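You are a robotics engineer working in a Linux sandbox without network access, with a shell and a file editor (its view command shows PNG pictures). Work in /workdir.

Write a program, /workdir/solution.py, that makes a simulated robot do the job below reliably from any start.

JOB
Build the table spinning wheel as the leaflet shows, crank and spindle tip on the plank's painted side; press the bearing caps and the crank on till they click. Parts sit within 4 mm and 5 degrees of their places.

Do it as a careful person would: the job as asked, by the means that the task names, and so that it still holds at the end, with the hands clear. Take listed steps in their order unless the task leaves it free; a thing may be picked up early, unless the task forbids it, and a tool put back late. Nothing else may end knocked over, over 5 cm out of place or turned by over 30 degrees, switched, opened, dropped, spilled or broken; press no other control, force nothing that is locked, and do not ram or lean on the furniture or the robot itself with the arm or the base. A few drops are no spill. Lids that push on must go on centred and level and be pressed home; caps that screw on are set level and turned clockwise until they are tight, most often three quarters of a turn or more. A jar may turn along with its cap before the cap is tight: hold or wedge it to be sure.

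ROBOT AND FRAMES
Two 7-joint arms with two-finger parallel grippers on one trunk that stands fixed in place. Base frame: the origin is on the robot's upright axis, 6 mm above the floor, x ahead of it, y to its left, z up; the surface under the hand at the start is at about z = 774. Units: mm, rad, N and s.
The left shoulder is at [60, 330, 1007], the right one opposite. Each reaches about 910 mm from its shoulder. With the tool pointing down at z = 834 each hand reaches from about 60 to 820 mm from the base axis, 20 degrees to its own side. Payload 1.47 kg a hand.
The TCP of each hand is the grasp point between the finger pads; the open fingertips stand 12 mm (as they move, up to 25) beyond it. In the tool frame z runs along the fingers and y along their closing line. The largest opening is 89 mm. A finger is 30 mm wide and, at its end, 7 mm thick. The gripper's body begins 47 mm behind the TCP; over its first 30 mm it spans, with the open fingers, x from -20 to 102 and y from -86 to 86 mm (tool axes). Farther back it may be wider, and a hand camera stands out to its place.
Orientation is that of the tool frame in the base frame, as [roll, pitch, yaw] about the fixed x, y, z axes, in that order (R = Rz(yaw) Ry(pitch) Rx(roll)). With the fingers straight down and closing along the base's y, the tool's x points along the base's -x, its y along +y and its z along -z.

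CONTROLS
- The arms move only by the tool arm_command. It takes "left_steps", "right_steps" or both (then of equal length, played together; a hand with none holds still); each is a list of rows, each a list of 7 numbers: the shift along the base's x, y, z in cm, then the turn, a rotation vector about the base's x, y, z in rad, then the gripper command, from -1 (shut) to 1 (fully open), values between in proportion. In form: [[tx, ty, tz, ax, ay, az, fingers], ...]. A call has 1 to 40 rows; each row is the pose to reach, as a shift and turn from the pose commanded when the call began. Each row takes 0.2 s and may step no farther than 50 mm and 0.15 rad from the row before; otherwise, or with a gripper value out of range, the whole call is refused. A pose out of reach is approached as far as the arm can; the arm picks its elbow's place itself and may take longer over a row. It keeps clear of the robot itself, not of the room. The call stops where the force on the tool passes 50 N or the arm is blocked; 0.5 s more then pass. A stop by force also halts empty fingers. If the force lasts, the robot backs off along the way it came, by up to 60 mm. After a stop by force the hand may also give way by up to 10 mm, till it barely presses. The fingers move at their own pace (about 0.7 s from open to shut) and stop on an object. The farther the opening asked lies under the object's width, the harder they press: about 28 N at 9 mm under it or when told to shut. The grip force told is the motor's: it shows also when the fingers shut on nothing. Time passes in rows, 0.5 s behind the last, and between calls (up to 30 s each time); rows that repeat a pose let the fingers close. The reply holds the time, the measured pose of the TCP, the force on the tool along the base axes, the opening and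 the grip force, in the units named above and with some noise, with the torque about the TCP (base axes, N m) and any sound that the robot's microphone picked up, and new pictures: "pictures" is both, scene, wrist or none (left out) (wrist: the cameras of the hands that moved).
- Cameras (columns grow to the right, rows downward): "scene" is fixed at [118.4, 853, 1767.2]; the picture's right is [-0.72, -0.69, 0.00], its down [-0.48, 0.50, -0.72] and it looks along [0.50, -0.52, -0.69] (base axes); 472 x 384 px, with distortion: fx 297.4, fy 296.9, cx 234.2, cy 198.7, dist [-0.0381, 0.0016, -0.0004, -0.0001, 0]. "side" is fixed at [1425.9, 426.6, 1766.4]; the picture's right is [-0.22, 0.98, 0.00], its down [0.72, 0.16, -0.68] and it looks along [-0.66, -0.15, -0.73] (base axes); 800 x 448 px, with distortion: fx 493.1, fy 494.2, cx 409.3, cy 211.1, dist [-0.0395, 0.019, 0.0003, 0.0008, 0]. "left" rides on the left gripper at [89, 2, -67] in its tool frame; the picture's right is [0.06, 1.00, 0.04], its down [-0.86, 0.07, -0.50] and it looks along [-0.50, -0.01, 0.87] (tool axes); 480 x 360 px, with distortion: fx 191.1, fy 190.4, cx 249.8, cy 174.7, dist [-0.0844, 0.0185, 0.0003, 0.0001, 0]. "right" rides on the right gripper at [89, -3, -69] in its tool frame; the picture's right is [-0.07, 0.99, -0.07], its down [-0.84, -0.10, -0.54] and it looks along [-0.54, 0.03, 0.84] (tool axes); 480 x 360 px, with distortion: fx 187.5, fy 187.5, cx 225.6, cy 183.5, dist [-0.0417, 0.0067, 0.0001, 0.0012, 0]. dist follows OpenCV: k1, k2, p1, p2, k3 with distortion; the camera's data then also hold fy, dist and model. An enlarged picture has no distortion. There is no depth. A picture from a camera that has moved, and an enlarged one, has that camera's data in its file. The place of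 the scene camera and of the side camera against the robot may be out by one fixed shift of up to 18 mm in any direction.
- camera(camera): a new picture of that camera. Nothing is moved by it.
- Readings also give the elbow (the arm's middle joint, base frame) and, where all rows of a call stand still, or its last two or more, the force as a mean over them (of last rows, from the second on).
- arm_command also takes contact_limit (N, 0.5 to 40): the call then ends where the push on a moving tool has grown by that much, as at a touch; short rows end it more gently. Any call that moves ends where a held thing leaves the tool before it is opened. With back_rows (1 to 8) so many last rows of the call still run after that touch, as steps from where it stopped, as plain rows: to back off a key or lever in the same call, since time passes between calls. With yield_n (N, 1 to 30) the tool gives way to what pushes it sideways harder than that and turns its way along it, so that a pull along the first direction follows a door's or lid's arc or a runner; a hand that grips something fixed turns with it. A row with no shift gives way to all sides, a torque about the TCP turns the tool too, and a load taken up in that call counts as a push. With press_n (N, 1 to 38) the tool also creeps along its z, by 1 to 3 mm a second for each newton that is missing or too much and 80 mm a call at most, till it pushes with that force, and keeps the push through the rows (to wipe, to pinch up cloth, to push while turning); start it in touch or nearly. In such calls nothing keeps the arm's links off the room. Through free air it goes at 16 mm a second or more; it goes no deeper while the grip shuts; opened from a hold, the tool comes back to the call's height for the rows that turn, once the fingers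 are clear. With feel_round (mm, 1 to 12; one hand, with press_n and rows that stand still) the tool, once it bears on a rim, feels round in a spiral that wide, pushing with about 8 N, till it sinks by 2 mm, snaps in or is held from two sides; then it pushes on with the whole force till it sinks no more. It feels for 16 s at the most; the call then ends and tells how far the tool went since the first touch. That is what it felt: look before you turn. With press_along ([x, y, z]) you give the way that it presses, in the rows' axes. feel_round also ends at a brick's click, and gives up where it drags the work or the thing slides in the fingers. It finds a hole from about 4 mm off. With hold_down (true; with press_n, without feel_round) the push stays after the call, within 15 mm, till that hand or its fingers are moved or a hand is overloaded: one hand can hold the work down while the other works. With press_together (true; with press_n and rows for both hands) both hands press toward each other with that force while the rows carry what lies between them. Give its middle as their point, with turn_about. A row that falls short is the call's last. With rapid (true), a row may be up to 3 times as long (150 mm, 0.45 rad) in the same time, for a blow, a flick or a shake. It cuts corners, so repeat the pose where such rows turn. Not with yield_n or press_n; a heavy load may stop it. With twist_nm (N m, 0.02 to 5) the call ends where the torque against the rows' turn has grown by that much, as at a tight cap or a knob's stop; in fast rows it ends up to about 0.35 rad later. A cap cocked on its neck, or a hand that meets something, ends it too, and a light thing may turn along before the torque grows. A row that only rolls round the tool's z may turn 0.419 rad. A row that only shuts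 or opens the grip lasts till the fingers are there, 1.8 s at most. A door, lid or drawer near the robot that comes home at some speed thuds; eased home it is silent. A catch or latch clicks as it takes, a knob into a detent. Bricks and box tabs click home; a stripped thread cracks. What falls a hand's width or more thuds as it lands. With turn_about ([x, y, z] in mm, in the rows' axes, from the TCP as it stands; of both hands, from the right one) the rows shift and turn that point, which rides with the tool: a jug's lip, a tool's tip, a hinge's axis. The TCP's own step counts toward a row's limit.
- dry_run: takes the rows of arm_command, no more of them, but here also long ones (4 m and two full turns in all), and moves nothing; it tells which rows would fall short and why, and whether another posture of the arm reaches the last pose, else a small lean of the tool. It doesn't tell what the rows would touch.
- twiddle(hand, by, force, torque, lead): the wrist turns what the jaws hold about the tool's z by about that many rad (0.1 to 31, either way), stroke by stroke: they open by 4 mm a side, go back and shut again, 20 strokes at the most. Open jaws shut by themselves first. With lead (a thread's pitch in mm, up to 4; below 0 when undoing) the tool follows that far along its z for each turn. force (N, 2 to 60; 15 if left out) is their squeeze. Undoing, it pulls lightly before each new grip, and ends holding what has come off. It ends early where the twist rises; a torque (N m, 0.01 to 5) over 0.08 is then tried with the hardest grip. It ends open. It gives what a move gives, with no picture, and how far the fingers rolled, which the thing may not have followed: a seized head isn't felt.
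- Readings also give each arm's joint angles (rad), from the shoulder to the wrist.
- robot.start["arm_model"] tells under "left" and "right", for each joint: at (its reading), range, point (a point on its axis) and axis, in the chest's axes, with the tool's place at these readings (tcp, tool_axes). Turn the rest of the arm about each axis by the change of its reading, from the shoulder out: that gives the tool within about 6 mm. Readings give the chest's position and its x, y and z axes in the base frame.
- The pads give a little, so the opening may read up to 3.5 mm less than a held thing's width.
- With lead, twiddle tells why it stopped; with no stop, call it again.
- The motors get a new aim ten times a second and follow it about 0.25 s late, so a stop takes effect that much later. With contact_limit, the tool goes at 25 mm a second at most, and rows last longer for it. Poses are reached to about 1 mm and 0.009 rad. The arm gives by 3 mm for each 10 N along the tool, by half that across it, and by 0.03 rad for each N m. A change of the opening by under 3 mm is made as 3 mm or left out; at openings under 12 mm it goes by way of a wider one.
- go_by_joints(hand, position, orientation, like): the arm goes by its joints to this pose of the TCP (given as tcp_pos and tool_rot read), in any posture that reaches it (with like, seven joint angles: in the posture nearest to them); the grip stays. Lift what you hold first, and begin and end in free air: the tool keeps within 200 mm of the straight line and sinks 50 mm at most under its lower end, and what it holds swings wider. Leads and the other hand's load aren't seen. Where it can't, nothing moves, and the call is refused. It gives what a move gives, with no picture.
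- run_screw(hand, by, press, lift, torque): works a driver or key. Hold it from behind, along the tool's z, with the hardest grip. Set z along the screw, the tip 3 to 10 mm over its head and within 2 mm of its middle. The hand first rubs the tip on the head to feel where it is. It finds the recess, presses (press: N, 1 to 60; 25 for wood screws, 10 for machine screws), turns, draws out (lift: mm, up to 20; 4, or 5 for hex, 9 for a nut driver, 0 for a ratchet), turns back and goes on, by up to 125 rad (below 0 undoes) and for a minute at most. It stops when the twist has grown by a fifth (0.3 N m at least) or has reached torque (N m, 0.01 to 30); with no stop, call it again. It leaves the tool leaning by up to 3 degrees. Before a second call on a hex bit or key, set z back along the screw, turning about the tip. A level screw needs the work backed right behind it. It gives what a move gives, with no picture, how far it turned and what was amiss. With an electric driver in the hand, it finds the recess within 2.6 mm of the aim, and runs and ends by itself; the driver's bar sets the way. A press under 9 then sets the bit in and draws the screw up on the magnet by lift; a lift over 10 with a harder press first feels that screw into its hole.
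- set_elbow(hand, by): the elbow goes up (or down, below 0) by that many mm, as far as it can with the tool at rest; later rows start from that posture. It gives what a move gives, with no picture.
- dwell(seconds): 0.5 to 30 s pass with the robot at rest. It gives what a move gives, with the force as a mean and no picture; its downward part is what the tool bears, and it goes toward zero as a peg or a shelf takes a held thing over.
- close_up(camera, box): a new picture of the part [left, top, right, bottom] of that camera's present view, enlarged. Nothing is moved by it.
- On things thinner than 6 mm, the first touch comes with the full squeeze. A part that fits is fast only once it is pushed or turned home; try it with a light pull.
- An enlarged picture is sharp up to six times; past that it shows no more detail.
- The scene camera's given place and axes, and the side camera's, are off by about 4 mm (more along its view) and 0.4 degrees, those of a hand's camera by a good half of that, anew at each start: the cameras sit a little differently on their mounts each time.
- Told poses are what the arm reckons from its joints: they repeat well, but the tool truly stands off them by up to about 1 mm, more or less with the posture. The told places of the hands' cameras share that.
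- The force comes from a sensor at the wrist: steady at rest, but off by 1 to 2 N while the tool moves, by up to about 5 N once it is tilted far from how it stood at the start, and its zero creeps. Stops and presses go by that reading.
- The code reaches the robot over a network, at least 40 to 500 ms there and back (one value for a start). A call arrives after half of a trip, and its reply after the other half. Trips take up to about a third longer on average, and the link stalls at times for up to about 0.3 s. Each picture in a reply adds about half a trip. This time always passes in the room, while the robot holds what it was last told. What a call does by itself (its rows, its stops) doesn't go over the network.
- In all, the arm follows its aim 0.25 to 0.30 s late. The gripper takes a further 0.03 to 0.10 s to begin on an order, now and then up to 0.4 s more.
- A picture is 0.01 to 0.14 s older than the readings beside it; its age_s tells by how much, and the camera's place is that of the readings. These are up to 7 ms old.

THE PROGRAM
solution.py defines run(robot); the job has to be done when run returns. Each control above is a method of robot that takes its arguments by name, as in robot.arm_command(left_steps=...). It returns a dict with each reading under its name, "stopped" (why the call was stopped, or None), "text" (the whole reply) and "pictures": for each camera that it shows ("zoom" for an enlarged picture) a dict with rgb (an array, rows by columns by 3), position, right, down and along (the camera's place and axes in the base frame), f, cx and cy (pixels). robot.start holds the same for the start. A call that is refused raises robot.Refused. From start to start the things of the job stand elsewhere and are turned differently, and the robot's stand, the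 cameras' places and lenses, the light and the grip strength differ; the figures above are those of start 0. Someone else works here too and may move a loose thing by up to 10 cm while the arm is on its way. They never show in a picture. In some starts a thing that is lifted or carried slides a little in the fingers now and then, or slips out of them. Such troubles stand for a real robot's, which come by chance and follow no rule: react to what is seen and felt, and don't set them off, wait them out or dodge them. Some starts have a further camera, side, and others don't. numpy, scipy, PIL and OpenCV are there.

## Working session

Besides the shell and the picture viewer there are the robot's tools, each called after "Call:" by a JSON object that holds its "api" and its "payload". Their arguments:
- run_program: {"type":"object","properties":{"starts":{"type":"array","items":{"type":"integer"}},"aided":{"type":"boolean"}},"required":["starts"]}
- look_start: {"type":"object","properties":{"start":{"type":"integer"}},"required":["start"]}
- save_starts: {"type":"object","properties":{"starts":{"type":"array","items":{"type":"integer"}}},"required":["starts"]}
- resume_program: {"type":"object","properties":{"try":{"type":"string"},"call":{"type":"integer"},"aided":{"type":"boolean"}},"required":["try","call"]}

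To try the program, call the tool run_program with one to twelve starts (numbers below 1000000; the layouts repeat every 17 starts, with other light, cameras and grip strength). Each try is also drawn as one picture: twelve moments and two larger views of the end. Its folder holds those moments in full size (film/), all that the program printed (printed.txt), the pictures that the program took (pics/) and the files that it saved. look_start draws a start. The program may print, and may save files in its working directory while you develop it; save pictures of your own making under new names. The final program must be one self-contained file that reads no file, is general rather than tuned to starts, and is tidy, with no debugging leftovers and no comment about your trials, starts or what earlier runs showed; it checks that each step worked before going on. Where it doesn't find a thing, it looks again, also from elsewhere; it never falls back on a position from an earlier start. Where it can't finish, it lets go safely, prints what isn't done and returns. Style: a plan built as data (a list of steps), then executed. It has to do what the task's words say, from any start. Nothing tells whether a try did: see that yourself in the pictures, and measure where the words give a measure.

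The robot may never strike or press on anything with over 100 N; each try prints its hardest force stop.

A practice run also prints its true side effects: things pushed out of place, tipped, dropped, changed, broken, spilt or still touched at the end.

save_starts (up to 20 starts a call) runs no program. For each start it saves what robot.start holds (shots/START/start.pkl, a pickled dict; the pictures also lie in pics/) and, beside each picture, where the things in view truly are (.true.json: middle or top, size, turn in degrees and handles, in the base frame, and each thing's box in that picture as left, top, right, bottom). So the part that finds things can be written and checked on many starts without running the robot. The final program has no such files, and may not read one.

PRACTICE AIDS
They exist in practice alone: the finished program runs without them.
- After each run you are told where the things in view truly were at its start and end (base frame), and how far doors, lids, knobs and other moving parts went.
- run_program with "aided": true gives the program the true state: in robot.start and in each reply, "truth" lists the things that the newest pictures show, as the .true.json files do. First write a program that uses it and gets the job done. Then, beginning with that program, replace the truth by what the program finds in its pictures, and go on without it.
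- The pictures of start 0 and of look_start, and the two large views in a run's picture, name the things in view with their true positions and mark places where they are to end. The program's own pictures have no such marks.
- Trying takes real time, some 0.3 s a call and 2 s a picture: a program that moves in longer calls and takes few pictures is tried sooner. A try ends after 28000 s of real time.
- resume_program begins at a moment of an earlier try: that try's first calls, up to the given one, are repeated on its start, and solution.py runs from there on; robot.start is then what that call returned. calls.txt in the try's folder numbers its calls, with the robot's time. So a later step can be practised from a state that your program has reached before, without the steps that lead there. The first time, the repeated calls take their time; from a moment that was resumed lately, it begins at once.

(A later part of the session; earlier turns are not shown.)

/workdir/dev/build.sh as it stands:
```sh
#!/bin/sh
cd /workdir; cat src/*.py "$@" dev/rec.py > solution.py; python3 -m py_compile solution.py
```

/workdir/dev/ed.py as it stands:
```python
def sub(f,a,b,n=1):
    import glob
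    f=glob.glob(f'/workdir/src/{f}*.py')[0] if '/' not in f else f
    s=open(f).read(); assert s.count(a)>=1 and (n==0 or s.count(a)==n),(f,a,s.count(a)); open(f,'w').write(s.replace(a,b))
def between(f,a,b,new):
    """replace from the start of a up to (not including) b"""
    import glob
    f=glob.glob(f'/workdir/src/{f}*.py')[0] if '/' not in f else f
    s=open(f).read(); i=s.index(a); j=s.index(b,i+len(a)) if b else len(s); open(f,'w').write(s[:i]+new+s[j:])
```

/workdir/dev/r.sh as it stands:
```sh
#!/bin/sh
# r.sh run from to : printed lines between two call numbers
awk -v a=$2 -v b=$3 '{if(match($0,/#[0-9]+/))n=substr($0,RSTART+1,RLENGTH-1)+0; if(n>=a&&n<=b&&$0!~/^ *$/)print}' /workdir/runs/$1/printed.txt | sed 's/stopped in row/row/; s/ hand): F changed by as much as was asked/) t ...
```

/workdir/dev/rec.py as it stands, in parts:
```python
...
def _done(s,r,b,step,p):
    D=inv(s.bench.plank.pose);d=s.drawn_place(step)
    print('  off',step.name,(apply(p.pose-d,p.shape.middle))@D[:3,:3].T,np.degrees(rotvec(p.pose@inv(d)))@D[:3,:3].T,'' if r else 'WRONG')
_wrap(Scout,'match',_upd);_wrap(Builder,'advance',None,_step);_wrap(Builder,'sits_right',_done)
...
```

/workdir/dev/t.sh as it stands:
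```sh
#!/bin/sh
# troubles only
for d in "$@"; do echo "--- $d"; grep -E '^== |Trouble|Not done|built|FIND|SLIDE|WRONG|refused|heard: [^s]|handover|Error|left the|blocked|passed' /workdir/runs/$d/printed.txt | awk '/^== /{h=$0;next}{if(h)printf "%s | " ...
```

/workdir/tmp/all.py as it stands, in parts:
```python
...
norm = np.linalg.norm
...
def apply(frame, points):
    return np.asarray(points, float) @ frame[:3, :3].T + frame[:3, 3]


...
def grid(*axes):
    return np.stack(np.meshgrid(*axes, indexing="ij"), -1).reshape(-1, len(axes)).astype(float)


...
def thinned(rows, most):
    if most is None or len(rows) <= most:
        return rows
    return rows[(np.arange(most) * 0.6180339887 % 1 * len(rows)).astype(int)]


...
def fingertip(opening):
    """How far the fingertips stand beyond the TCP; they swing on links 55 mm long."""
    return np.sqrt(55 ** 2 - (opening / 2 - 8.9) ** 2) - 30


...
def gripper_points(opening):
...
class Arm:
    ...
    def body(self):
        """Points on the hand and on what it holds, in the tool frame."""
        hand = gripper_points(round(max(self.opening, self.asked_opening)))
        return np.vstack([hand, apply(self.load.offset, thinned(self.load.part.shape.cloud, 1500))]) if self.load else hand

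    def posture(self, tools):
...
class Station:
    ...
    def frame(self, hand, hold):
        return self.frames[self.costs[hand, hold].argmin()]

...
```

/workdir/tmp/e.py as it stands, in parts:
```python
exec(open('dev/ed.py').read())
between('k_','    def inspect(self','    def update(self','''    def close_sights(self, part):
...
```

Call:
{"api": "run_program", "payload": {"starts": [19,23,26,29,31,32], "aided": true}}

```text
start 19: the program ran to its end; ended at 991 s after 530 calls; force stops 0; side effects: none; picture: runs/021_start19/film.png
truly, at the start (base frame, mm): spinning wheel plank middle [461.0, -7.0, 819.0], turned -2.0 degrees; tall post middle [607.0, -401.0, 858.0], turned -89.0 degrees; short post middle [704.0, 276.0, 830.0], turned -82.0 degrees; tall post middle [603.0, -306.0, 858.0], turned 90.0 degrees; short post middle [695.0, 342.0, 830.0], turned 8.0 degrees; spoked wheel middle [510.0, -358.0, 897.0], turned 92.0 degrees; green spindle middle [543.0, 397.0, 830.0], turned 98.0 degrees; distaff middle [515.0, 253.0, 871.0], turned 30.0 degrees; dressed wool cone middle [538.0, 309.0, 836.0], turned -93.0 degrees; blue yarn bobbin middle [639.0, 263.0, 831.0], turned -25.0 degrees; bearing cap middle [659.0, -397.0, 820.0], turned -81.0 degrees; bearing cap middle [673.0, -282.0, 820.0], turned -84.0 degrees; red crank middle [654.0, 405.0, 828.0], turned 7.0 degrees; spindle parts board middle [599.0, 333.0, 811.0], turned 98.0 degrees; saffron mortar middle [567.0, 648.0, 822.0], turned -92.0 degrees; wheel parts board middle [567.0, -355.0, 845.0], turned 92.0 degrees
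truly, at the end (base frame, mm): spinning wheel plank middle [460.0, -6.0, 819.0], turned -2.0 degrees; tall post middle [378.0, -38.0, 862.0], turned -2.0 degrees; short post middle [604.0, 12.0, 834.0], turned 178.0 degrees; tall post middle [380.0, 32.0, 862.0], turned 178.0 degrees; short post middle [602.0, -37.0, 834.0], turned -2.0 degrees; spoked wheel middle [379.0, -10.0, 917.0], turned -2.0 degrees; green spindle middle [602.0, -31.0, 863.0], turned -2.0 degrees; distaff middle [519.0, 39.0, 875.0], turned -16.0 degrees; dressed wool cone middle [519.0, 39.0, 936.0], turned -120.0 degrees; blue yarn bobbin middle [515.0, -56.0, 834.0], turned -102.0 degrees; bearing cap middle [378.0, -38.0, 932.0], turned 178.0 degrees; bearing cap middle [380.0, 32.0, 932.0], turned 178.0 degrees; red crank middle [377.0, -72.0, 898.0], turned -2.0 degrees; saffron mortar middle [567.0, 648.0, 822.0], turned -92.0 degrees; small green t-shirt middle [351.0, 737.0, 822.0], its own corners (two of the hem, then the upper outer ends) [[329.0, 689.0, 795.0], [336.0, 755.0, 795.0], [333.0, 823.0, 795.0], [386.0, 670.0, 795.0]], the middle of its top edge [367.0, 791.0, 815.0], 20% lying open; small wicker basket middle [345.0, 735.0, 825.0], turned -92.0 degrees
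truly, parts that move: pepper mill crank turns from 0 (shut) to 360 (open) degrees: 0 at the start, 0 to 0 on the way, 0 at the end; pepper mill drawer slides from 0 (shut) to 70 (open) mm: -0 at the start, -0 to -0 on the way, -0 at the end

start 23: the program ran to its end; ended at 1086 s after 517 calls; force stops 0; side effects: none; picture: runs/021_start23/film.png
truly, at the start (base frame, mm): spinning wheel plank middle [537.0, -116.0, 821.0], turned 135.0 degrees; tall post middle [692.0, -500.0, 861.0], turned -84.0 degrees; short post middle [737.0, 215.0, 833.0], turned 114.0 degrees; tall post middle [682.0, -403.0, 861.0], turned -84.0 degrees; short post middle [714.0, 279.0, 833.0], turned -74.0 degrees; spoked wheel middle [593.0, -441.0, 896.0], turned 90.0 degrees; green spindle middle [552.0, 304.0, 833.0], turned 109.0 degrees; distaff middle [552.0, 155.0, 874.0], turned 16.0 degrees; dressed wool cone middle [611.0, 217.0, 839.0], turned -57.0 degrees; blue yarn bobbin middle [648.0, 172.0, 833.0], turned -138.0 degrees; bearing cap middle [770.0, -468.0, 823.0], turned 126.0 degrees; bearing cap middle [727.0, -408.0, 823.0], turned 111.0 degrees; red crank middle [651.0, 340.0, 830.0], turned 149.0 degrees; spindle parts board middle [621.0, 251.0, 814.0], turned 109.0 degrees
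truly, at the end (base frame, mm): spinning wheel plank middle [537.0, -116.0, 821.0], turned 135.0 degrees; tall post middle [620.0, -150.0, 865.0], turned -46.0 degrees; short post middle [737.0, 215.0, 833.0], turned 114.0 degrees; tall post middle [570.0, -200.0, 865.0], turned -45.0 degrees; short post middle [714.0, 279.0, 833.0], turned -74.0 degrees; spoked wheel middle [601.0, -169.0, 922.0], turned 135.0 degrees; green spindle middle [552.0, 304.0, 833.0], turned 109.0 degrees; distaff middle [552.0, 155.0, 874.0], turned 16.0 degrees; dressed wool cone middle [611.0, 217.0, 839.0], turned -57.0 degrees; blue yarn bobbin middle [648.0, 172.0, 833.0], turned -138.0 degrees; bearing cap middle [570.0, -200.0, 937.0], turned 135.0 degrees; bearing cap middle [368.0, -196.0, 797.0], turned -159.0 degrees; red crank middle [651.0, 340.0, 830.0], turned 149.0 degrees; small green t-shirt middle [346.0, 634.0, 824.0], its own corners (two of the hem, then the upper outer ends) [[329.0, 584.0, 797.0], [330.0, 650.0, 796.0], [320.0, 718.0, 796.0], [388.0, 571.0, 796.0]], the middle of its top edge [357.0, 690.0, 817.0], 20% lying open; saffron mortar middle [571.0, 567.0, 823.0], turned -86.0 degrees; small wicker basket middle [341.0, 632.0, 827.0], turned -86.0 degrees
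truly, parts that move: pepper mill crank turns from 0 (shut) to 360 (open) degrees: 0 at the start, 0 to 0 on the way, 0 at the end

start 26: the program ran to its end; ended at 795 s after 463 calls; force stops 0; side effects: none; picture: runs/021_start26/film.png
truly, at the start (base frame, mm): spinning wheel plank middle [626.0, -100.0, 811.0], turned 98.0 degrees; tall post middle [577.0, -413.0, 852.0], turned 83.0 degrees; short post middle [611.0, 337.0, 822.0], turned -100.0 degrees; tall post middle [566.0, -511.0, 852.0], turned 83.0 degrees; short post middle [598.0, 269.0, 823.0], turned -11.0 degrees; spoked wheel middle [669.0, -473.0, 892.0], turned -97.0 degrees; green spindle middle [728.0, 164.0, 823.0], turned -101.0 degrees; distaff middle [804.0, 296.0, 865.0], turned 53.0 degrees; dressed wool cone middle [735.0, 264.0, 829.0], turned -171.0 degrees; blue yarn bobbin middle [696.0, 331.0, 823.0], turned -97.0 degrees; bearing cap middle [512.0, -425.0, 813.0], turned 33.0 degrees; bearing cap middle [504.0, -493.0, 813.0], turned -177.0 degrees; red crank middle [587.0, 204.0, 820.0], turned -163.0 degrees; small green t-shirt middle [468.0, 660.0, 813.0], its own corners (two of the hem, then the upper outer ends) [[443.0, 614.0, 786.0], [455.0, 679.0, 785.0], [456.0, 747.0, 786.0], [498.0, 591.0, 786.0]], the middle of its top edge [488.0, 713.0, 806.0], 20% lying open; small wicker basket middle [462.0, 659.0, 816.0], turned -96.0 degrees; saffron mortar middle [677.0, 556.0, 812.0], turned -96.0 degrees
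truly, at the end (base frame, mm): spinning wheel plank middle [626.0, -100.0, 811.0], turned 98.0 degrees; tall post middle [602.0, -188.0, 856.0], turned -82.0 degrees; short post middle [611.0, 337.0, 822.0], turned -100.0 degrees; tall post middle [675.0, -178.0, 856.0], turned -82.0 degrees; short post middle [598.0, 269.0, 823.0], turned -11.0 degrees; spoked wheel middle [643.0, -182.0, 913.0], turned 98.0 degrees; green spindle middle [728.0, 164.0, 823.0], turned -101.0 degrees; distaff middle [804.0, 296.0, 865.0], turned 53.0 degrees; dressed wool cone middle [735.0, 264.0, 829.0], turned -171.0 degrees; blue yarn bobbin middle [696.0, 331.0, 823.0], turned -97.0 degrees; bearing cap middle [601.0, -188.0, 928.0], turned 97.0 degrees; bearing cap middle [724.0, -424.0, 808.0], turned -8.0 degrees; red crank middle [587.0, 204.0, 820.0], turned -163.0 degrees; small green t-shirt middle [468.0, 660.0, 813.0], its own corners (two of the hem, then the upper outer ends) [[443.0, 614.0, 786.0], [455.0, 679.0, 785.0], [456.0, 747.0, 786.0], [498.0, 591.0, 786.0]], the middle of its top edge [488.0, 713.0, 806.0], 20% lying open; small wicker basket middle [462.0, 659.0, 816.0], turned -96.0 degrees; saffron mortar middle [677.0, 556.0, 812.0], turned -96.0 degrees
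truly, parts that move: pepper mill crank turns from 0 (shut) to 360 (open) degrees: 0 at the start, 0 to 0 on the way, 0 at the end

start 29: the program ran to its end; ended at 1368 s after 631 calls; force stops 0; side effects: none; picture: runs/021_start29/film.png
truly, at the start (base frame, mm): spinning wheel plank middle [600.0, 82.0, 822.0], turned -19.0 degrees; tall post middle [722.0, -233.0, 863.0], turned -83.0 degrees; short post middle [720.0, 385.0, 834.0], turned -98.0 degrees; tall post middle [711.0, -135.0, 863.0], turned 100.0 degrees; short post middle [726.0, 454.0, 834.0], turned -94.0 degrees; spoked wheel middle [619.0, -196.0, 903.0], turned 97.0 degrees; green spindle middle [585.0, 545.0, 834.0], turned 86.0 degrees; distaff middle [523.0, 405.0, 876.0], turned -157.0 degrees; dressed wool cone middle [600.0, 472.0, 840.0], turned 1.0 degrees; blue yarn bobbin middle [622.0, 419.0, 834.0], turned 41.0 degrees; bearing cap middle [774.0, -236.0, 824.0], turned -33.0 degrees; bearing cap middle [784.0, -156.0, 824.0], turned 68.0 degrees; red crank middle [727.0, 525.0, 831.0], turned -115.0 degrees; spindle parts board middle [627.0, 467.0, 814.0], turned 86.0 degrees; wheel parts board middle [677.0, -189.0, 849.0], turned 97.0 degrees
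truly, at the end (base frame, mm): spinning wheel plank middle [600.0, 82.0, 822.0], turned -19.0 degrees; tall post middle [509.0, 75.0, 867.0], turned -19.0 degrees; short post middle [720.0, 385.0, 834.0], turned -98.0 degrees; tall post middle [533.0, 144.0, 867.0], turned 161.0 degrees; short post middle [726.0, 454.0, 834.0], turned -94.0 degrees; spoked wheel middle [517.0, 99.0, 924.0], turned -19.0 degrees; green spindle middle [585.0, 545.0, 834.0], turned 86.0 degrees; distaff middle [523.0, 405.0, 876.0], turned -157.0 degrees; dressed wool cone middle [600.0, 472.0, 840.0], turned 1.0 degrees; blue yarn bobbin middle [622.0, 419.0, 834.0], turned 41.0 degrees; bearing cap middle [533.0, 144.0, 940.0], turned 162.0 degrees; bearing cap middle [539.0, 160.0, 823.0], turned 159.0 degrees; red crank middle [727.0, 525.0, 831.0], turned -115.0 degrees; saffron mortar middle [541.0, 800.0, 823.0], turned -84.0 degrees; brass pestle middle [649.0, 782.0, 802.0], turned 172.0 degrees; spindle parts board middle [627.0, 467.0, 814.0], turned 86.0 degrees
truly, parts that move: pepper mill crank turns from 0 (shut) to 360 (open) degrees: 0 at the start, 0 to 0 on the way, 0 at the end

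start 31: the program ran to its end; ended at 995 s after 510 calls; force stops 0; side effects: none; picture: runs/021_start31/film.png
truly, at the start (base frame, mm): spinning wheel plank middle [510.0, 129.0, 819.0], turned 120.0 degrees; tall post middle [636.0, 518.0, 858.0], turned 99.0 degrees; short post middle [512.0, -160.0, 830.0], turned 98.0 degrees; tall post middle [651.0, 425.0, 858.0], turned 99.0 degrees; short post middle [521.0, -225.0, 830.0], turned 97.0 degrees; spoked wheel middle [736.0, 487.0, 897.0], turned -81.0 degrees; green spindle middle [671.0, -280.0, 831.0], turned -82.0 degrees; distaff middle [700.0, -138.0, 871.0], turned 141.0 degrees; dressed wool cone middle [659.0, -229.0, 837.0], turned -150.0 degrees; blue yarn bobbin middle [567.0, -161.0, 831.0], turned -93.0 degrees; bearing cap middle [584.0, 495.0, 821.0], turned 81.0 degrees; bearing cap middle [578.0, 409.0, 821.0], turned -121.0 degrees; red crank middle [530.0, -304.0, 828.0], turned 80.0 degrees; spindle parts board middle [615.0, -217.0, 812.0], turned -82.0 degrees
truly, at the end (base frame, mm): spinning wheel plank middle [510.0, 129.0, 819.0], turned 120.0 degrees; tall post middle [580.0, 77.0, 862.0], turned -60.0 degrees; short post middle [417.0, 239.0, 834.0], turned -60.0 degrees; tall post middle [522.0, 42.0, 862.0], turned -60.0 degrees; short post middle [460.0, 263.0, 834.0], turned -60.0 degrees; spoked wheel middle [558.0, 64.0, 917.0], turned 120.0 degrees; green spindle middle [457.0, 261.0, 863.0], turned 120.0 degrees; distaff middle [441.0, 154.0, 875.0], turned 119.0 degrees; dressed wool cone middle [440.0, 154.0, 936.0], turned 170.0 degrees; blue yarn bobbin middle [522.0, 202.0, 835.0], turned -167.0 degrees; bearing cap middle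 [580.0, 77.0, 932.0], turned -58.0 degrees; bearing cap middle [522.0, 42.0, 932.0], turned 121.0 degrees; red crank middle [611.0, 96.0, 898.0], turned 120.0 degrees; saffron mortar middle [637.0, 785.0, 822.0], turned -92.0 degrees; small green t-shirt middle [421.0, 874.0, 823.0], its own corners (two of the hem, then the upper outer ends) [[399.0, 827.0, 796.0], [407.0, 892.0, 795.0], [403.0, 960.0, 795.0], [456.0, 807.0, 795.0]], the middle of its top edge [437.0, 928.0, 816.0], 20% lying open; small wicker basket middle [415.0, 873.0, 826.0], turned -92.0 degrees
truly, parts that move: pepper mill crank turns from 0 (shut) to 360 (open) degrees: 0 at the start, 0 to 0 on the way, 0 at the end

start 32: the program ran to its end; ended at 1047 s after 547 calls; force stops 0; side effects: none; picture: runs/021_start32/film.png
truly, at the start (base frame, mm): spinning wheel plank middle [540.0, 121.0, 818.0], turned 140.0 degrees; tall post middle [649.0, -241.0, 858.0], turned -91.0 degrees; short post middle [678.0, 371.0, 829.0], turned 165.0 degrees; tall post middle [651.0, -145.0, 858.0], turned -91.0 degrees; short post middle [696.0, 436.0, 829.0], turned -106.0 degrees; spoked wheel middle [549.0, -216.0, 892.0], turned 92.0 degrees; green spindle middle [580.0, 548.0, 830.0], turned 74.0 degrees; distaff middle [495.0, 428.0, 871.0], turned -40.0 degrees; dressed wool cone middle [554.0, 490.0, 836.0], turned -51.0 degrees; blue yarn bobbin middle [580.0, 406.0, 830.0], turned -50.0 degrees; bearing cap middle [710.0, -228.0, 820.0], turned -104.0 degrees; bearing cap middle [717.0, -161.0, 820.0], turned 62.0 degrees; red crank middle [690.0, 521.0, 827.0], turned 49.0 degrees; spindle parts board middle [606.0, 466.0, 811.0], turned 74.0 degrees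; wheel parts board middle [612.0, -192.0, 844.0], turned 89.0 degrees
truly, at the end (base frame, mm): spinning wheel plank middle [540.0, 121.0, 818.0], turned 140.0 degrees; tall post middle [624.0, 94.0, 861.0], turned -41.0 degrees; short post middle [414.0, 195.0, 833.0], turned 140.0 degrees; tall post middle [580.0, 42.0, 861.0], turned -40.0 degrees; short post middle [446.0, 233.0, 833.0], turned -41.0 degrees; spoked wheel middle [607.0, 74.0, 917.0], turned 140.0 degrees; green spindle middle [444.0, 229.0, 862.0], turned 140.0 degrees; distaff middle [465.0, 121.0, 874.0], turned -95.0 degrees; dressed wool cone middle [465.0, 121.0, 936.0], turned -107.0 degrees; blue yarn bobbin middle [527.0, 194.0, 834.0], turned -76.0 degrees; bearing cap middle [624.0, 94.0, 932.0], turned -41.0 degrees; bearing cap middle [580.0, 42.0, 932.0], turned 140.0 degrees; red crank middle [647.0, 122.0, 898.0], turned 140.0 degrees; saffron mortar middle [559.0, 796.0, 821.0], turned -88.0 degrees; spindle parts board middle [606.0, 465.0, 811.0], turned 75.0 degrees; brass pestle middle [666.0, 771.0, 800.0], turned 168.0 degrees
truly, parts that move: pepper mill drawer slides from 0 (shut) to 70 (open) mm: -0 at the start, -0 to -0 on the way, -0 at the end
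```

```bash
cd /workdir; for r in 19 23 26 29 31 32; do sh dev/t.sh 021_start$r | sed 's/ t=[0-9]*//' | cut -c1-150 | head -14; done
```

```text
--- 021_start19
== #53 rear tall post |   off rear tall post [ 234.9 -327.1   -4.5] [ 0.1  0.  91.4] WRONG
  off rear tall post [ 243.4 -421.4   -4.5] [-0.  -0.  94.8] WRONG
== #80 front tall post |   off front tall post [ 242.8 -353.7   -4.5] [-0.  -0.  94.8] WRONG
== #104 wheel |   off wheel [ 145.2 -340.1  -21.5] [ 0.2  0.2 94.8] WRONG
== #125 rear cap |   off rear cap [ 304.4 -299.3 -112.7] [ 0.   0.  98.7] WRONG
  off rear cap [ 295.1 -414.8 -112.9] [ -0.    0.  101.6] WRONG
== #146 rear cap | Trouble: the rear cap did not click
== #176 review |   off rear cap [-0.3 -5.  -0.9] [-0.5  0.1  0.6] WRONG
  off rear cap [-0.9 -5.5 -1.8] [-0.1 -0.4  1.7] WRONG
Trouble: the rear cap sits askew
== #195 rear cap |   off rear cap [ 294.2 -416.1 -112.9] [ -0.    0.  101.5] WRONG
  off rear cap [-0.9 -5.5 -1.8] [-0.1 -0.4  1.7] WRONG
== #218 rear cap |    #220 stopped in row 3 (right hand): the held thing left the tool [-0.4, -0.7, -0.8]
--- 021_start23
== #55 rear tall post |   off rear tall post [-223.6   63.4   -5.1] [  0.    0.  -38.5] WRONG
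  off rear tall post [-300.   124.2   -5.1] [  0.    0.  -37.7] WRONG
== #82 front tall post |   off front tall post [-300.2  194.5   -5.1] [  0.    0.  -37.7] WRONG
== #108 wheel |   off wheel [-188.8  198.6  -22.7] [ -0.1   0.  -45. ] WRONG
== #129 rear cap |   off rear cap [-331.9   45.7 -116.3] [-0.  -0.  -8.2] WRONG
  off rear cap [-258.5   35.2 -116.4] [ -0.  -0. -23.] WRONG
== #150 rear cap |    #173 heard: thud [-0.5, -0.1, -0.1]
Trouble: the rear cap did not click
== #173 review | Trouble: the rear cap is gone from its place
  #195 FIND bearing cap [ 569.2 -201.3  938.2]
== #203 rear cap |   off rear cap [-332.2   45.2 -116.3] [-0.  -0.  -8.1] WRONG
  off rear cap [ -13.3   61.1 -141.7] [  -3.6  134.8 -117.4] WRONG
== #223 rear cap |   off rear cap [-332.2   45.2 -116.3] [-0.  -0.  -8.1] WRONG
--- 021_start26
== #54 rear tall post |   off rear tall post [-315.2   81.1   -5.1] [ -0.   0. -15.] WRONG
  off rear tall post [-220.3   56.1   -4.6] [ -0.    0.  -15.3] WRONG
== #81 front tall post |   off front tall post [-315.1  152.4   -5.1] [ -0.    0.  -15.1] WRONG
== #107 wheel |   off wheel [-292.2   18.   -22.4] [  0.    0.2 165.4] WRONG
== #128 rear cap |   off rear cap [-289.3  139.7 -117.5] [  0.    0.  -96.1] WRONG
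  off rear cap [-223.7  122.3 -117.5] [ -0.  -0. -63.] WRONG
== #170 front cap |   off front cap [-289.3  210.7 -117.5] [  0.    0.  -96.1] WRONG
== #191 front cap | Trouble: the front cap did not click
== #215 review |   off front cap [-0.6  5.4 -1.3] [-0.9  0.5  9.7] WRONG
  off front cap [-0.3  6.  -1.5] [-0.8  0.4  3. ] WRONG
Trouble: the front cap sits askew
== #234 front cap |   off front cap [-0.3  6.  -1.5] [-0.8  0.4  3. ] WRONG
== #255 front cap | Trouble: the front cap did not click
--- 021_start29
== #54 rear tall post |   off rear tall post [ 260.9 -204.2   -4.6] [ -0.    0.  119.3] WRONG
  off rear tall post [ 303.8 -292.9   -4.8] [  0.1  -0.  116. ] WRONG
== #81 front tall post |   off front tall post [ 302.7 -221.1   -4.8] [  0.1  -0.  116. ] WRONG
== #107 wheel |   off wheel [ 192.7 -247.3  -22.3] [ -0.1  -0.1 115.9] WRONG
== #127 rear cap |   off rear cap [ 352.5 -278.7 -117.9] [ -0.   0. 166.] WRONG
  off rear cap [ 335.3 -199.6 -117.7] [ 0.   0.  86.9] WRONG
== #147 rear cap |   off rear cap [ 352.5 -278.7 -117.9] [ -0.   0. 166.] WRONG
  off rear cap [ 113.8 -240.9 -118.1] [ 0.1  0.  26.2] WRONG
== #170 rear cap |    #193 heard: thud [0.2, 0.0, 0.0]
Trouble: the rear cap did not click
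== #193 review | Trouble: the rear cap is gone from its place
  #215 FIND bearing cap [531.8 142.9 942.2]
== #223 rear cap |   off rear cap [ 354.8 -278.  -117.9] [ -0.    0.  165.9] WRONG
--- 021_start31
== #55 rear tall post |   off rear tall post [ 352.4 -339.2   -4.9] [ -0.1   0.  -21.6] WRONG
  off rear tall post [ 264.6 -305.3   -5. ] [ -0.1   0.  -21.4] WRONG
== #81 front tall post |   off front tall post [ 352.9 -271.4   -4.9] [ -0.1   0.  -21.6] WRONG
== #107 wheel |   off wheel [ 275.4 -367.4  -21.6] [ -0.   -0.  158.9] WRONG
== #129 rear cap |   off rear cap [ 358.9 -282.1 -112.4] [ -0.   -0.  -39.2] WRONG
  off rear cap [ 287.6 -234.  -112.6] [ -0.   -0.  -60.7] WRONG
== #169 front cap |   off front cap [ 358.9 -214.2 -112.4] [ -0.   -0.  -39.2] WRONG
   #180 stopped in row 6 (left hand): the held thing left the tool [0.0, 0.1, -0.5]
Trouble: the bearing cap left the fingers
== #180 review |   #198 FIND bearing cap [583.8 495.1 888.2]
== #206 front cap |   off front cap [ 359.9 -214.8 -112. ] [  0.5  -0.7 -45.1] WRONG
== #225 front cap | Trouble: the front cap did not click
== #282 crank |   off crank [-303.   271.6  -71.9] [-85.8  32.2 -32.2] WRONG
--- 021_start32
== #53 rear tall post |   off rear tall post [-175.3   95.3   -4.8] [ -0.    0.  -50.5] WRONG
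  off rear tall post [-235.8  169.3   -4.9] [ -0.   -0.  -50.8] WRONG
== #80 front tall post |   off front tall post [-236.1  238.2   -4.9] [ -0.   -0.  -50.7] WRONG
== #106 wheel |   off wheel [-143.3  256.8  -22.7] [  0.1  -0.  -47.1] WRONG
== #128 rear cap |   off rear cap [-236.    64.3 -113.9] [  0.    0.  -76.9] WRONG
  off rear cap [-274.9  118.9 -114.1] [  0.   0. -65.] WRONG
== #172 front cap |   off front cap [-274.9  187.9 -114.1] [  0.   0. -65.] WRONG
== #191 front cap |   off front cap [ 172.9   33.8 -110.1] [ 0.2  0.3 30.2] WRONG
== #213 front cap | Trouble: the front cap did not click
== #235 review |   off front cap [-0.3  5.8 -1.5] [-1.3 -0.3  2.1] WRONG
  off front cap [-0.6  6.  -1.3] [-2.6  0.3  2.7] WRONG
Trouble: the front cap sits askew
== #253 front cap |   off front cap [-0.6  6.  -1.3] [-2.6  0.3  2.7] WRONG
```

```bash
cd /workdir && export OMP_NUM_THREADS=1 OPENBLAS_NUM_THREADS=1; python3 - <<'E'
exec(open('dev/ed.py').read())
sub('dev/rec.py',"    print('  off',step.name","    if norm(apply(p.pose-d,p.shape.middle))<20: print('  off',step.name")
E
sed -i 's/FIND|SLIDE|WRONG/FIND|SLIDE/' dev/t.sh; sed -i 's#| cut -c1-200#| grep -vE "^ off .*[0-9]{3}\\\\.[0-9].*\\\\] \\\\[" | cut -c1-200#' dev/r.sh;  sh dev/r.sh 021_start19 125 177; cat dev/calls.py; python3 dev/calls.py 021_start19 147-175 | cut -c1-170
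```

```text
 #125 see wheel 0.64 d[ 0.4 -0. -0.5] r[ 0.2 -0. 0.2] err [ 0.7 -0.2 0.5]
 off wheel [ 0.7 -0.1 -0.4] [0.1 0.2 0.2] 
== #125 t=243 rear cap
 pick right lean [0, 0] open 46
 #127 see bearing cap 0.85 d[ 0. -0. -0.] r[0. 0. 0.5] err [0. 0.9 0.9]
 #134 see HELD bearing cap 0.88 d[-0.3 0.7 1.2] r[-0.3 0.5 -0.3] err [ 0.2 0.7 -1.4]
 #137 see HELD bearing cap 0.88 d[-0. -0. 0.3] r[ 0.2 0.5 -0.1] err [ 0.6 0.6 -1. ]
 #138 see tall post 0.63 d[ 0.2 1. -0. ] r[-0. 0. -0.7] err [ 0.6 1. -0. ]
 #142 row 7 (right) touch [-0.2, -0.3, 0.4]
 #142 short 0.3 w 36.0
 #146 see bearing cap 0.91 d[ 0. -0.3 0.1] r[ 0.2 0. -0.1] err [ 0.5 1.1 -0.2]
 off rear cap [-0.5 0.9 -0.8] [-0.2 -0. 0.2] 
== #146 t=289 rear cap
 #153-173 pressed
Trouble: the rear cap did not click
== #176 review
import pickle,sys,re
D=pickle.load(open(f'/workdir/runs/{sys.argv[1]}/log.pkl','rb'))
for a in sys.argv[2:]:
  i,j=map(int,(a+'-'+a).split('-')[:2])
  for l in D['log'][i-1:j]:
    if l['call']=='close_up': continue
    for h in('left','right'):
      if h+'_steps' in l['args'] or l['args'].get('hand')==h or l['call']=='dwell':
        g=lambda k:re.search(k+r': (.*)',l['text']).group(1).replace(', ',' ')
        print(l['n'],h[0],g('clock'),g(h+'_tcp_pos'),'F',g(h+'_ft_force'),'M',g(h+'_moment'),'w',g(h+'_gripper_width'),g(h+'_finger_force'),len(l['args'].get(h+'_steps',[])),{k:v for k,v in l['args'].items() if 'steps' not in k} or '')
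147 r 291.1 [381.2 39.7 962.8] F [-0.4 -0.4 -0.5] M [0.05 -0.08 0.0] w 12.8 27.9 2 
148 r 292.3 [381.2 39.5 977.4] F [-0.2 -0.5 -0.6] M [0.08 -0.04 0.0] w 12.8 28.1 3 
149 r 294.0 [381.0 32.9 1034.9] F [-0.2 -0.5 -0.4] M [0.09 -0.03 0.0] w 12.8 28.2 5 
150 r 296.8 [382.5 32.1 980.0] F [-0.7 -0.1 -0.9] M [0.02 -0.1 0.0] w 12.8 27.8 3 {'contact_limit': 5.0}
151 r 297.9 [380.9 32.2 971.1] F [-0.3 -0.2 -0.7] M [0.04 -0.06 0.0] w 12.8 28.3 3 
152 r 299.1 [381.8 32.5 971.9] F [-0.2 -0.5 -0.9] M [0.07 -0.04 -0.01] w 12.8 27.6 3 
153 r 300.3 [380.8 32.2 972.0] F [-0.1 -0.4 -0.6] M [0.06 -0.03 -0.01] w 12.8 28.2 3 
154 r 301.1 [381.0 32.1 969.6] F [-0.4 -0.3 -0.7] M [0.06 -0.06 0.0] w 12.8 27.3 1 
155 r 301.9 [380.9 32.4 967.4] F [-0.3 -0.4 -0.8] M [0.07 -0.06 -0.01] w 12.8 28.0 1 
156 r 302.7 [381.6 32.6 966.5] F [0.2 -0.5 2.0] M [0.05 -0.1 0.0] w 12.8 27.6 1 
157 r 303.5 [381.4 32.8 966.5] F [0.2 -1.0 6.3] M [0.04 -0.07 0.0] w 12.8 27.9 1 
158 r 304.3 [381.2 32.4 966.4] F [0.4 -0.4 8.7] M [0.02 -0.09 0.0] w 12.8 27.6 1 
159 r 305.1 [381.5 32.5 966.1] F [-0.6 -1.6 12.9] M [-0.05 -0.07 0.0] w 12.8 28.0 1 
160 r 305.9 [381.2 33.3 964.9] F [-1.1 -1.7 15.0] M [-0.05 -0.07 0.0] w 12.8 28.4 1 
161 r 306.6 [380.8 32.5 964.7] F [-1.4 -1.8 17.8] M [-0.1 -0.08 0.01] w 12.8 27.6 1 
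162 r 307.4 [381.0 33.1 964.8] F [-2.2 -2.0 22.2] M [-0.15 -0.1 0.0] w 12.8 27.9 1 
163 r 308.2 [381.1 31.5 963.0] F [-2.0 -2.4 23.5] M [-0.15 -0.15 -0.02] w 12.8 27.9 1 
164 r 309.0 [381.1 32.7 962.7] F [-1.9 -2.3 26.4] M [-0.15 -0.24 -0.01] w 12.8 27.2 1 
165 r 309.8 [381.0 33.1 962.5] F [-1.8 -2.4 29.0] M [-0.15 -0.26 0.0] w 12.8 28.3 1 
166 r 310.6 [381.1 32.7 962.4] F [-1.8 -2.4 31.9] M [-0.15 -0.24 0.01] w 12.8 28.4 1 
167 r 311.4 [381.1 33.1 962.3] F [-2.3 -2.6 34.5] M [-0.13 -0.23 0.01] w 12.8 27.7 1 
168 r 312.2 [380.9 32.2 962.2] F [-1.6 -2.6 34.3] M [-0.1 -0.18 0.02] w 12.8 27.6 1 
169 r 313.0 [380.7 32.4 962.2] F [-1.4 -2.7 35.9] M [-0.13 -0.27 0.03] w 12.8 27.9 1 
170 r 313.8 [380.4 31.4 962.5] F [-1.3 -3.3 38.0] M [-0.07 -0.26 0.02] w 12.8 27.2 1 
171 r 314.6 [380.8 32.4 962.4] F [-1.7 -2.8 39.1] M [-0.11 -0.25 0.03] w 12.8 28.2 1 
172 r 315.4 [380.7 32.0 962.4] F [-1.7 -3.0 40.6] M [-0.1 -0.28 0.04] w 12.8 27.9 1 
173 r 317.6 [381.2 32.2 972.1] F [-0.2 -0.3 -0.5] M [0.05 -0.05 0.0] w 12.8 28.0 8 
174 r 318.8 [382.6 31.8 980.4] F [0.0 -0.5 -0.5] M [0.08 -0.01 -0.01] w 12.8 27.3 3 
175 r 320.4 [382.9 31.8 1033.8] F [-0.2 -0.4 -0.9] M [0.07 -0.04 0.0] w 12.8 27.4 5 
```

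```bash
cd /workdir && export OMP_NUM_THREADS=1 OPENBLAS_NUM_THREADS=1; python3 - <<'E'
exec(open('dev/ed.py').read())
sub('f_','''        """Points on the hand and on what it holds, in the tool frame."""
        hand = gripper_points(round(max(self.opening, self.asked_opening)))
        return np.vstack([hand, apply(self.load.offset, thinned(self.load.part.shape.cloud, 1500))]) if self.load else hand
''','''        """Points on the hand and on what it holds, or in the room between its empty fingers, in the tool frame."""
        opening = round(max(self.opening, self.asked_opening))
        if self.load:
            return np.vstack([gripper_points(opening), apply(self.load.offset, thinned(self.load.part.shape.cloud, 1500))])
        return np.vstack([gripper_points(opening), grid((-15, 0, 15), np.linspace(-52, 52, 11), [fingertip(18)])])
''')
E
for r in 19 23 26 29 31 32; do sh dev/t.sh 021_start$r | sed 's/ t=[0-9]*//; s/Trouble: //; s/== //' | cut -c1-110 | uniq -f3 | head -16; done
```

```text
--- 021_start19
#146 rear cap | the rear cap did not click
#176 review | the rear cap sits askew
#218 rear cap |    #220 stopped in row 3 (right hand): the held thing left the tool [-0.4, -0.7, -0.8]
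stopped in row 3 (right hand): the held thing left the tool; the commanded pose is now the measured one
#508 review | The spinning wheel is built.
--- 021_start23
#150 rear cap |    #173 heard: thud [-0.5, -0.1, -0.1]
the rear cap did not click
#173 review | the rear cap is gone from its place
  #195 FIND bearing cap [ 569.2 -201.3  938.2]
#223 rear cap |    #243 heard: thud [-2.1, -0.2, 0.7]
the rear cap is gone from its place
#250 review |   #268 FIND bearing cap [ 564.1 -192.8  938.6]
#315 front cap | no hand can take the bearing cap
#499 review | Not done: front cap, crank, rear short post, front short post, spindle, distaff, wool cone, bobb
--- 021_start26
#191 front cap | the front cap did not click
#215 review | the front cap sits askew
#255 front cap | the front cap did not click
#279 review | the front cap sits askew
#319 front cap | the front cap did not click
#341 review | the front cap sits askew
#360 front cap | the front cap sits askew
#438 front cap | Not done: front cap, crank, rear short post, front short post, spindle, distaff, wool cone, b
--- 021_start29
#170 rear cap |    #193 heard: thud [0.2, 0.0, 0.0]
the rear cap did not click
#193 review | the rear cap is gone from its place
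  #215 FIND bearing cap [531.8 142.9 942.2]
#223 rear cap | the bearing cap is not where it was
#225 review |   #243 FIND bearing cap [535.7 158.1 830.3]
#311 rear cap | the rear cap did not click
#332 review | the rear cap sits askew
#350 rear cap | the rear cap sits askew
#429 front cap | no hand can take the bearing cap
#614 review | Not done: front cap, crank, rear short post, front short post, spindle, distaff, wool cone, bobb
--- 021_start31
#169 front cap |    #180 stopped in row 6 (left hand): the held thing left the tool [0.0, 0.1, -0.5]
the bearing cap left the fingers
#180 review |   #198 FIND bearing cap [583.8 495.1 888.2]
#225 front cap | the front cap did not click
#282 crank |   handover lean [45, 0] open 32
#489 review | The spinning wheel is built.
--- 021_start32
#213 front cap | the front cap did not click
#235 review | the front cap sits askew
#273 front cap |    #275 stopped in row 3 (left hand): the held thing left the tool [-0.3, 0.3, 0.6]
stopped in row 3 (left hand): the held thing left the tool; the commanded pose is now the measured one
#525 review | The spinning wheel is built.
```

```bash
cd /workdir && sh dev/r.sh 021_start23 195 276; echo; sh dev/r.sh 021_start26 360 440; echo; sh dev/r.sh 021_start31 169 181;  sh dev/r.sh 021_start31 282 345
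```

```text
 #195 see bearing cap 0.22 d[ 0.5 -0.7 -2.5] r[ 5.8 5.9 -0.2] err [ 34.6 51.8 141.6]
 #195 FIND bearing cap [ 569.2 -201.3 938.2]
 #199 best [ 534.4 -252.6 797. ] [ 0. -1. -0.1] 0.58
 #203 see bearing cap 0.67 d[ 0.4 0.1 -0.8] r[0.7 0. 1.2] err [-0.1 -0.5 -0.7]
== #203 t=416 rear cap
 pick right lean [7, 15] open 47
 #205 see bearing cap 0.65 d[-0.2 0.1 -0. ] r[ 0. 0. -0.1] err [-0.3 -0.4 0.3]
 #212 see HELD bearing cap 0.69 d[ 0.3 0.6 -0.1] r[-0.7 -1.5 0.1] err [-0.8 -0.9 0.5]
 #216 see HELD bearing cap 0.71 d[ 0.1 0. -0.1] r[-0.1 0.3 0. ] err [-0. -0.7 0.2]
 #220 row 4 (right) touch [-0.6, -0.2, 0.5]
 #220 short 0.4 w 36.7
== #223 t=464 rear cap
 pick right lean [45, 45] open 47
 #225 see bearing cap 0.75 d[-1. 0.6 0. ] r[-0. -0. 0.3] err [-0.5 -0.1 0.4]
 #232 see HELD bearing cap 0.77 d[-0.2 0.2 0. ] r[ 0. 0.6 -0.1] err [-0.4 0.1 0.6]
 #237 see HELD bearing cap 0.89 d[-2.3 -0.2 2.6] r[ 0.1 2. -0.2] err [-0.7 -0.6 -2.3]
 #238 see tall post 0.50 d[-5.6 8.3 0. ] r[-0. 0. 5.3] err [-5.9 8.4 1. ]
 #242 row 6 (right) touch [-2.0, -0.7, 1.5]
 #242 short 4.4 w 36.7
 #243 heard: thud [-2.1, -0.2, 0.7]
 #246 see bearing cap 0.33 d[ 2.6 -4. -0.1] r[-0.1 0.3 -5.1] err [196.1 3.2 141.6]
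 #250 see bearing cap 0.23 d[-5.9 7.7 -0.3] r[ 0.4 0.3 -23.8] err [196.1 3.2 141.6]
 #250 see bearing cap 0.24 d[-6.8 8.3 0. ] r[ 0.1 0.1 -19.5] err [196.1 3.2 141.6]
 #250 see bearing cap 0.30 d[ 1.7 -1.4 0.3] r[-0.9 -0.3 -6.9] err [196.1 3.2 141.6]
Trouble: the rear cap is gone from its place
== #250 review
 #254 slab [-0.1 -0.7 -0. ]
 #256 slab [ 0.1 -0.4 -0. ]
 #259 slab [-0.5 0.1 -0. ]
 #264 see plank 0.64 d[-0.5 -0.1 0. ] r[-0. 0. 0.1] err [-1.5 -0.5 0.5]
 #264 see tall post 0.51 d[ 5.3 -8. -0.4] r[ 0. 0.3 -5.5] err [-0.5 -0.5 0.6]
 off rear tall post [ 0. -0.9 -0.8] [-0.1 -0.4 -0.4] 
 #264 see tall post 0.48 d[-0.5 -0.3 -0.1] r[ 0.3 -0.4 0. ] err [-1.1 -0.1 0.7]
 off front tall post [-0.3 0.2 -0.8] [-0.4 0.4 -0.4] 
 #264 see wheel 0.60 d[-0.7 -0.2 -0.3] r[ 0.2 -0.2 -0.1] err [-0.2 0. -0.7]
 off wheel [ 0.4 -0.5 -1.7] [-0.2 0.1 0.1] 
 #268 see bearing cap 0.22 d[ 0.6 -0.6 -2.4] r[ 5.3 5.4 -0. ] err [201.8 -4. 141.2]
 #268 FIND bearing cap [ 564.1 -192.8 938.6]
 #272 best [ 577. -213.8 822.8] [-0.7 0. -0.7] 0.40
 #276 see bearing cap 0.50 d[-4.6 12. 1. ] r[4.4 1.5 3.4] err [204.4 -5.8 26.8]
== #276 t=581 rear cap
 pick right lean [15, 15] open 47

 #360 see bearing cap 0.66 d[-8.5 -3.3 -0.2] r[-0.1 3. 7.9] err [-0.2 0.1 0.4]
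 off front cap [-1.8 7.7 -0.6] [ 3.2 -0. 7.7] WRONG
Trouble: the front cap sits askew
== #360 t=620 front cap
 off front cap [-1.8 7.7 -0.6] [ 3.2 -0. 7.7] WRONG
 pick right lean [3, 2] open 48
 #362 see bearing cap 0.83 d[-0.1 0.2 -0. ] r[0. 0. 0.2] err [-0.3 0.3 0.4]
 #369 see HELD bearing cap 0.81 d[-0.3 0.2 -0.1] r[-0.2 -1. -0. ] err [-0.6 0.9 0.7]
 #372 see HELD bearing cap 0.77 d[-0.1 -0.1 0.2] r[ 0. -0.5 0.1] err [-0.5 1. 0.4]
 #373 see tall post 0.80 d[ 0.4 0.1 -0. ] r[-0. 0. -1.7] err [-0.8 0.9 0.3]
 #375 row 7 (right) touch [0.2, 0.1, 0.5]
 #375 short 0.8 w 37.6
 #379 see bearing cap 0.86 d[-0.8 -0.4 0.3] r[-0. -0.7 -0. ] err [-1. 0.1 -0.1]
 off front cap [-0.5 -4.8 -0.1] [ 1.9 -0. 0.4] WRONG
 #383 see bearing cap 0.78 d[ 0.3 -0.3 0.4] r[ 0. 0.9 -0.1] err [-0.7 -0.2 0.3]
 off front cap [-0.9 -5. 0.3] [ 2.8 -0.2 0.3] WRONG
Trouble: the front cap sits askew
== #383 review
 #387 slab [-0.5 -1.1 -0. ]
 #389 slab [-0.6 -0.1 -0. ]
 #392 slab [-0.4 -0.1 -0. ]
 #397 see plank 0.69 d[ 0.2 -0.1 -0. ] r[-0. -0. -0.] err [-0.5 1.1 0.2]
 #397 see tall post 0.53 d[0.2 0.2 0. ] r[ 0.2 0. -0. ] err [-0.9 0.1 1.4]
 off rear tall post [-0.8 1. 0.8] [-0.2 -0.2 0. ] 
 #397 see tall post 0.29 d[-0.1 -0.3 0. ] r[-0.6 0.9 -0.5] err [-0.8 0.9 0.3]
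 #397 see tall post 0.54 d[ 0. 0. -0.] r[-0.1 0.3 0.1] err [-0.8 1. 0.3]
 off front tall post [-0.2 -1.9 -0.3] [2.8 0. 0.3] 
 #397 see wheel 0.56 d[ 0.1 0.4 -0.1] r[-0. 0. -0.2] err [-0.1 -0.1 -1.3]
 off wheel [-0.8 2.7 -2.2] [-0.4 -0. -0.2] 
 #397 see bearing cap 0.70 d[ 0.1 0.3 -0.4] r[ 0. -0.2 -0.1] err [-0.2 0.7 0.7]
 off rear cap [-0.2 1.2 -1.3] [-1. 0.6 -0.8] 
== #397 t=685 front cap
 off front cap [-0.8 -4.9 0.3] [ 2.8 -0.2 0.3] WRONG
 pick right lean [3, 3] open 48
 #399 see bearing cap 0.66 d[ 2. 0.5 -0. ] r[-0. 0. 0.6] err [1.3 0.2 0.3]
 #406 see HELD bearing cap 0.79 d[-0.5 -0.1 0.7] r[-0.6 1.1 0.3] err [ 0.6 0.4 -0.6]
 #410 see HELD bearing cap 0.79 d[-0.7 -0.5 0.5] r[-0. -0.1 0.1] err [ 0. 0.7 -1.1]
 #411 see tall post 0.73 d[ 0.7 -0.3 -0. ] r[ 0. 0. -0.2] err [-0.1 0.6 0.3]
 #415 row 7 (right) touch [0.0, 0.2, 0.3]
 #415 short 0.2 w 37.6
 #419 see bearing cap 0.85 d[-1.6 -0.3 -0.2] r[ 0. -0.9 -0.2] err [ 0.6 -0.4 -0.7]
 off front cap [-1. -5.1 -0.7] [ 1.4 0.1 -0. ] WRONG
 #423 see bearing cap 0.77 d[-0.7 0.2 -0.4] r[0. 0.5 0.1] err [-0.1 -0.1 -1.1]
 off front cap [-0.6 -4.5 -1.1] [ 2. -0. 0.1] WRONG
Trouble: the front cap sits askew
== #423 review
 #427 slab [-1.6 -1.4 -0. ]
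 #429 slab [-2. -0.3 -0. ]
 unwind right [-1.6 0.4 1.3 1.4 -0.3 1.6 0.2]
 #433 slab [-0.3 -0.1 -0. ]
 #438 see plank 0.68 d[-0.2 -0.1 0. ] r[ 0. 0. -0.] err [-0.6 0.9 0.2]
 #438 see tall post 0.49 d[ 0.1 -0.3 0.3] r[-0. -0. -0.4] err [-0.8 -0.2 1.7]
 off rear tall post [-1. 0.7 1.1] [-0.2 -0.2 -0.3] 
 #438 see tall post 0.25 d[-1.2 -0.5 0. ] r[-1. 0.7 -1.5] err [-0.1 0.6 0.3]
 #438 see tall post 0.43 d[-0.8 0.3 -0. ] r[ 0. 0.1 -2.2] err [-0.9 0.9 0.3]
 off front tall post [-0.1 -2. -0.3] [ 2.9 -0.1 -1.9] 
 #438 see wheel 0.55 d[ 0. -0.3 0.2] r[-0. 0.1 0.1] err [-0.1 -0.4 -1.1]
 off wheel [-1. 2.5 -1.9] [-0.4 -0. -0.1] 
 #438 see bearing cap 0.69 d[ 0. -0.3 0.3] r[ 0. -0. -0.1] err [-0.1 0.3 1. ]
 off rear cap [-0.4 1. -1. ] [-1.1 0.5 -0.9] 
== #438 t=750 front cap
 off front cap [-0.5 -4.7 -1.1] [1.9 0. 0.1] WRONG
 pick right lean [2, 3] open 48
 #440 see bearing cap 0.81 d[-1.8 0.4 0. ] r[ 0. -0. 0.1] err [-1.9 0.3 -1.1]

== #169 t=334 front cap
 pick left lean [0, 1] open 46
 #172 see bearing cap 0.87 d[-0.7 0.1 -0. ] r[-0. 0. -0.7] err [-0.6 -0.2 -0.2]
 #179 see HELD bearing cap 0.86 d[-0.7 0.1 0.2] r[ 0. 1.1 -0. ] err [ 0. -0.3 -0.5]
 #180 row 6 (left hand): the held thing left the tool [0.0, 0.1, -0.5]
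Trouble: the bearing cap left the fingers
== #180 review
== #282 t=546 crank
 pick right lean [0, 45] open 23
 #285 see crank 0.62 d[-0.2 1. -0. ] r[-0. 0. -0.7] err [-0.2 0.5 0.1]
 #292 see HELD crank 0.58 d[-0.5 -0.1 0.4] r[-0.3 -0.4 0.3] err [ 0.6 0. -0.4]
 handover lean [45, 0] open 32
 #295 see HELD crank 0.55 d[-0.2 0.1 0.6] r[ 0.1 0.3 -0. ] err [ 0.3 -0.2 -0.7]
 #298 see crank 0.50 d[-0.7 0.7 -0.1] r[-1.5 0.1 0.8] err [ 0.6 0.9 -0.2]
 #302 see HELD crank 0.60 d[-0.2 -0.3 0. ] r[0.4 1. 0.2] err [ 0.1 0.7 -0.1]
 #314 see HELD crank 0.72 d[ 0.2 0.2 -0.7] r[-0.4 0.4 0.1] err [0.8 0.3 1. ]
 #315 see wheel 0.48 d[-0.4 1.2 -0. ] r[ 0. -0. -1.5] err [-2.5 -0.2 -0.8]
 #319 row 9 (left) touch [0.4, 0.7, -1.1]
 #319 short 1.9 w 21.6
 #323 see crank 0.68 d[ 2.3 2. -0.3] r[ 1.8 -1.2 1.5] err [-0.4 0.5 0.7]
 off crank [ 1.3 -2.1 -1.3] [-2.4 -0.6 0.1] 
== #323 t=637 crank
 #333 heard: snap [12.3, 7.6, -0.4]
 #329-334 pressed
== #340 t=671 rear short post
 pick left lean [15, 15] open 31
 #342 see short post 0.68 d[ 0.3 0.8 -0. ] r[-0. -0. -0.2] err [0.6 0.3 0.6]
```

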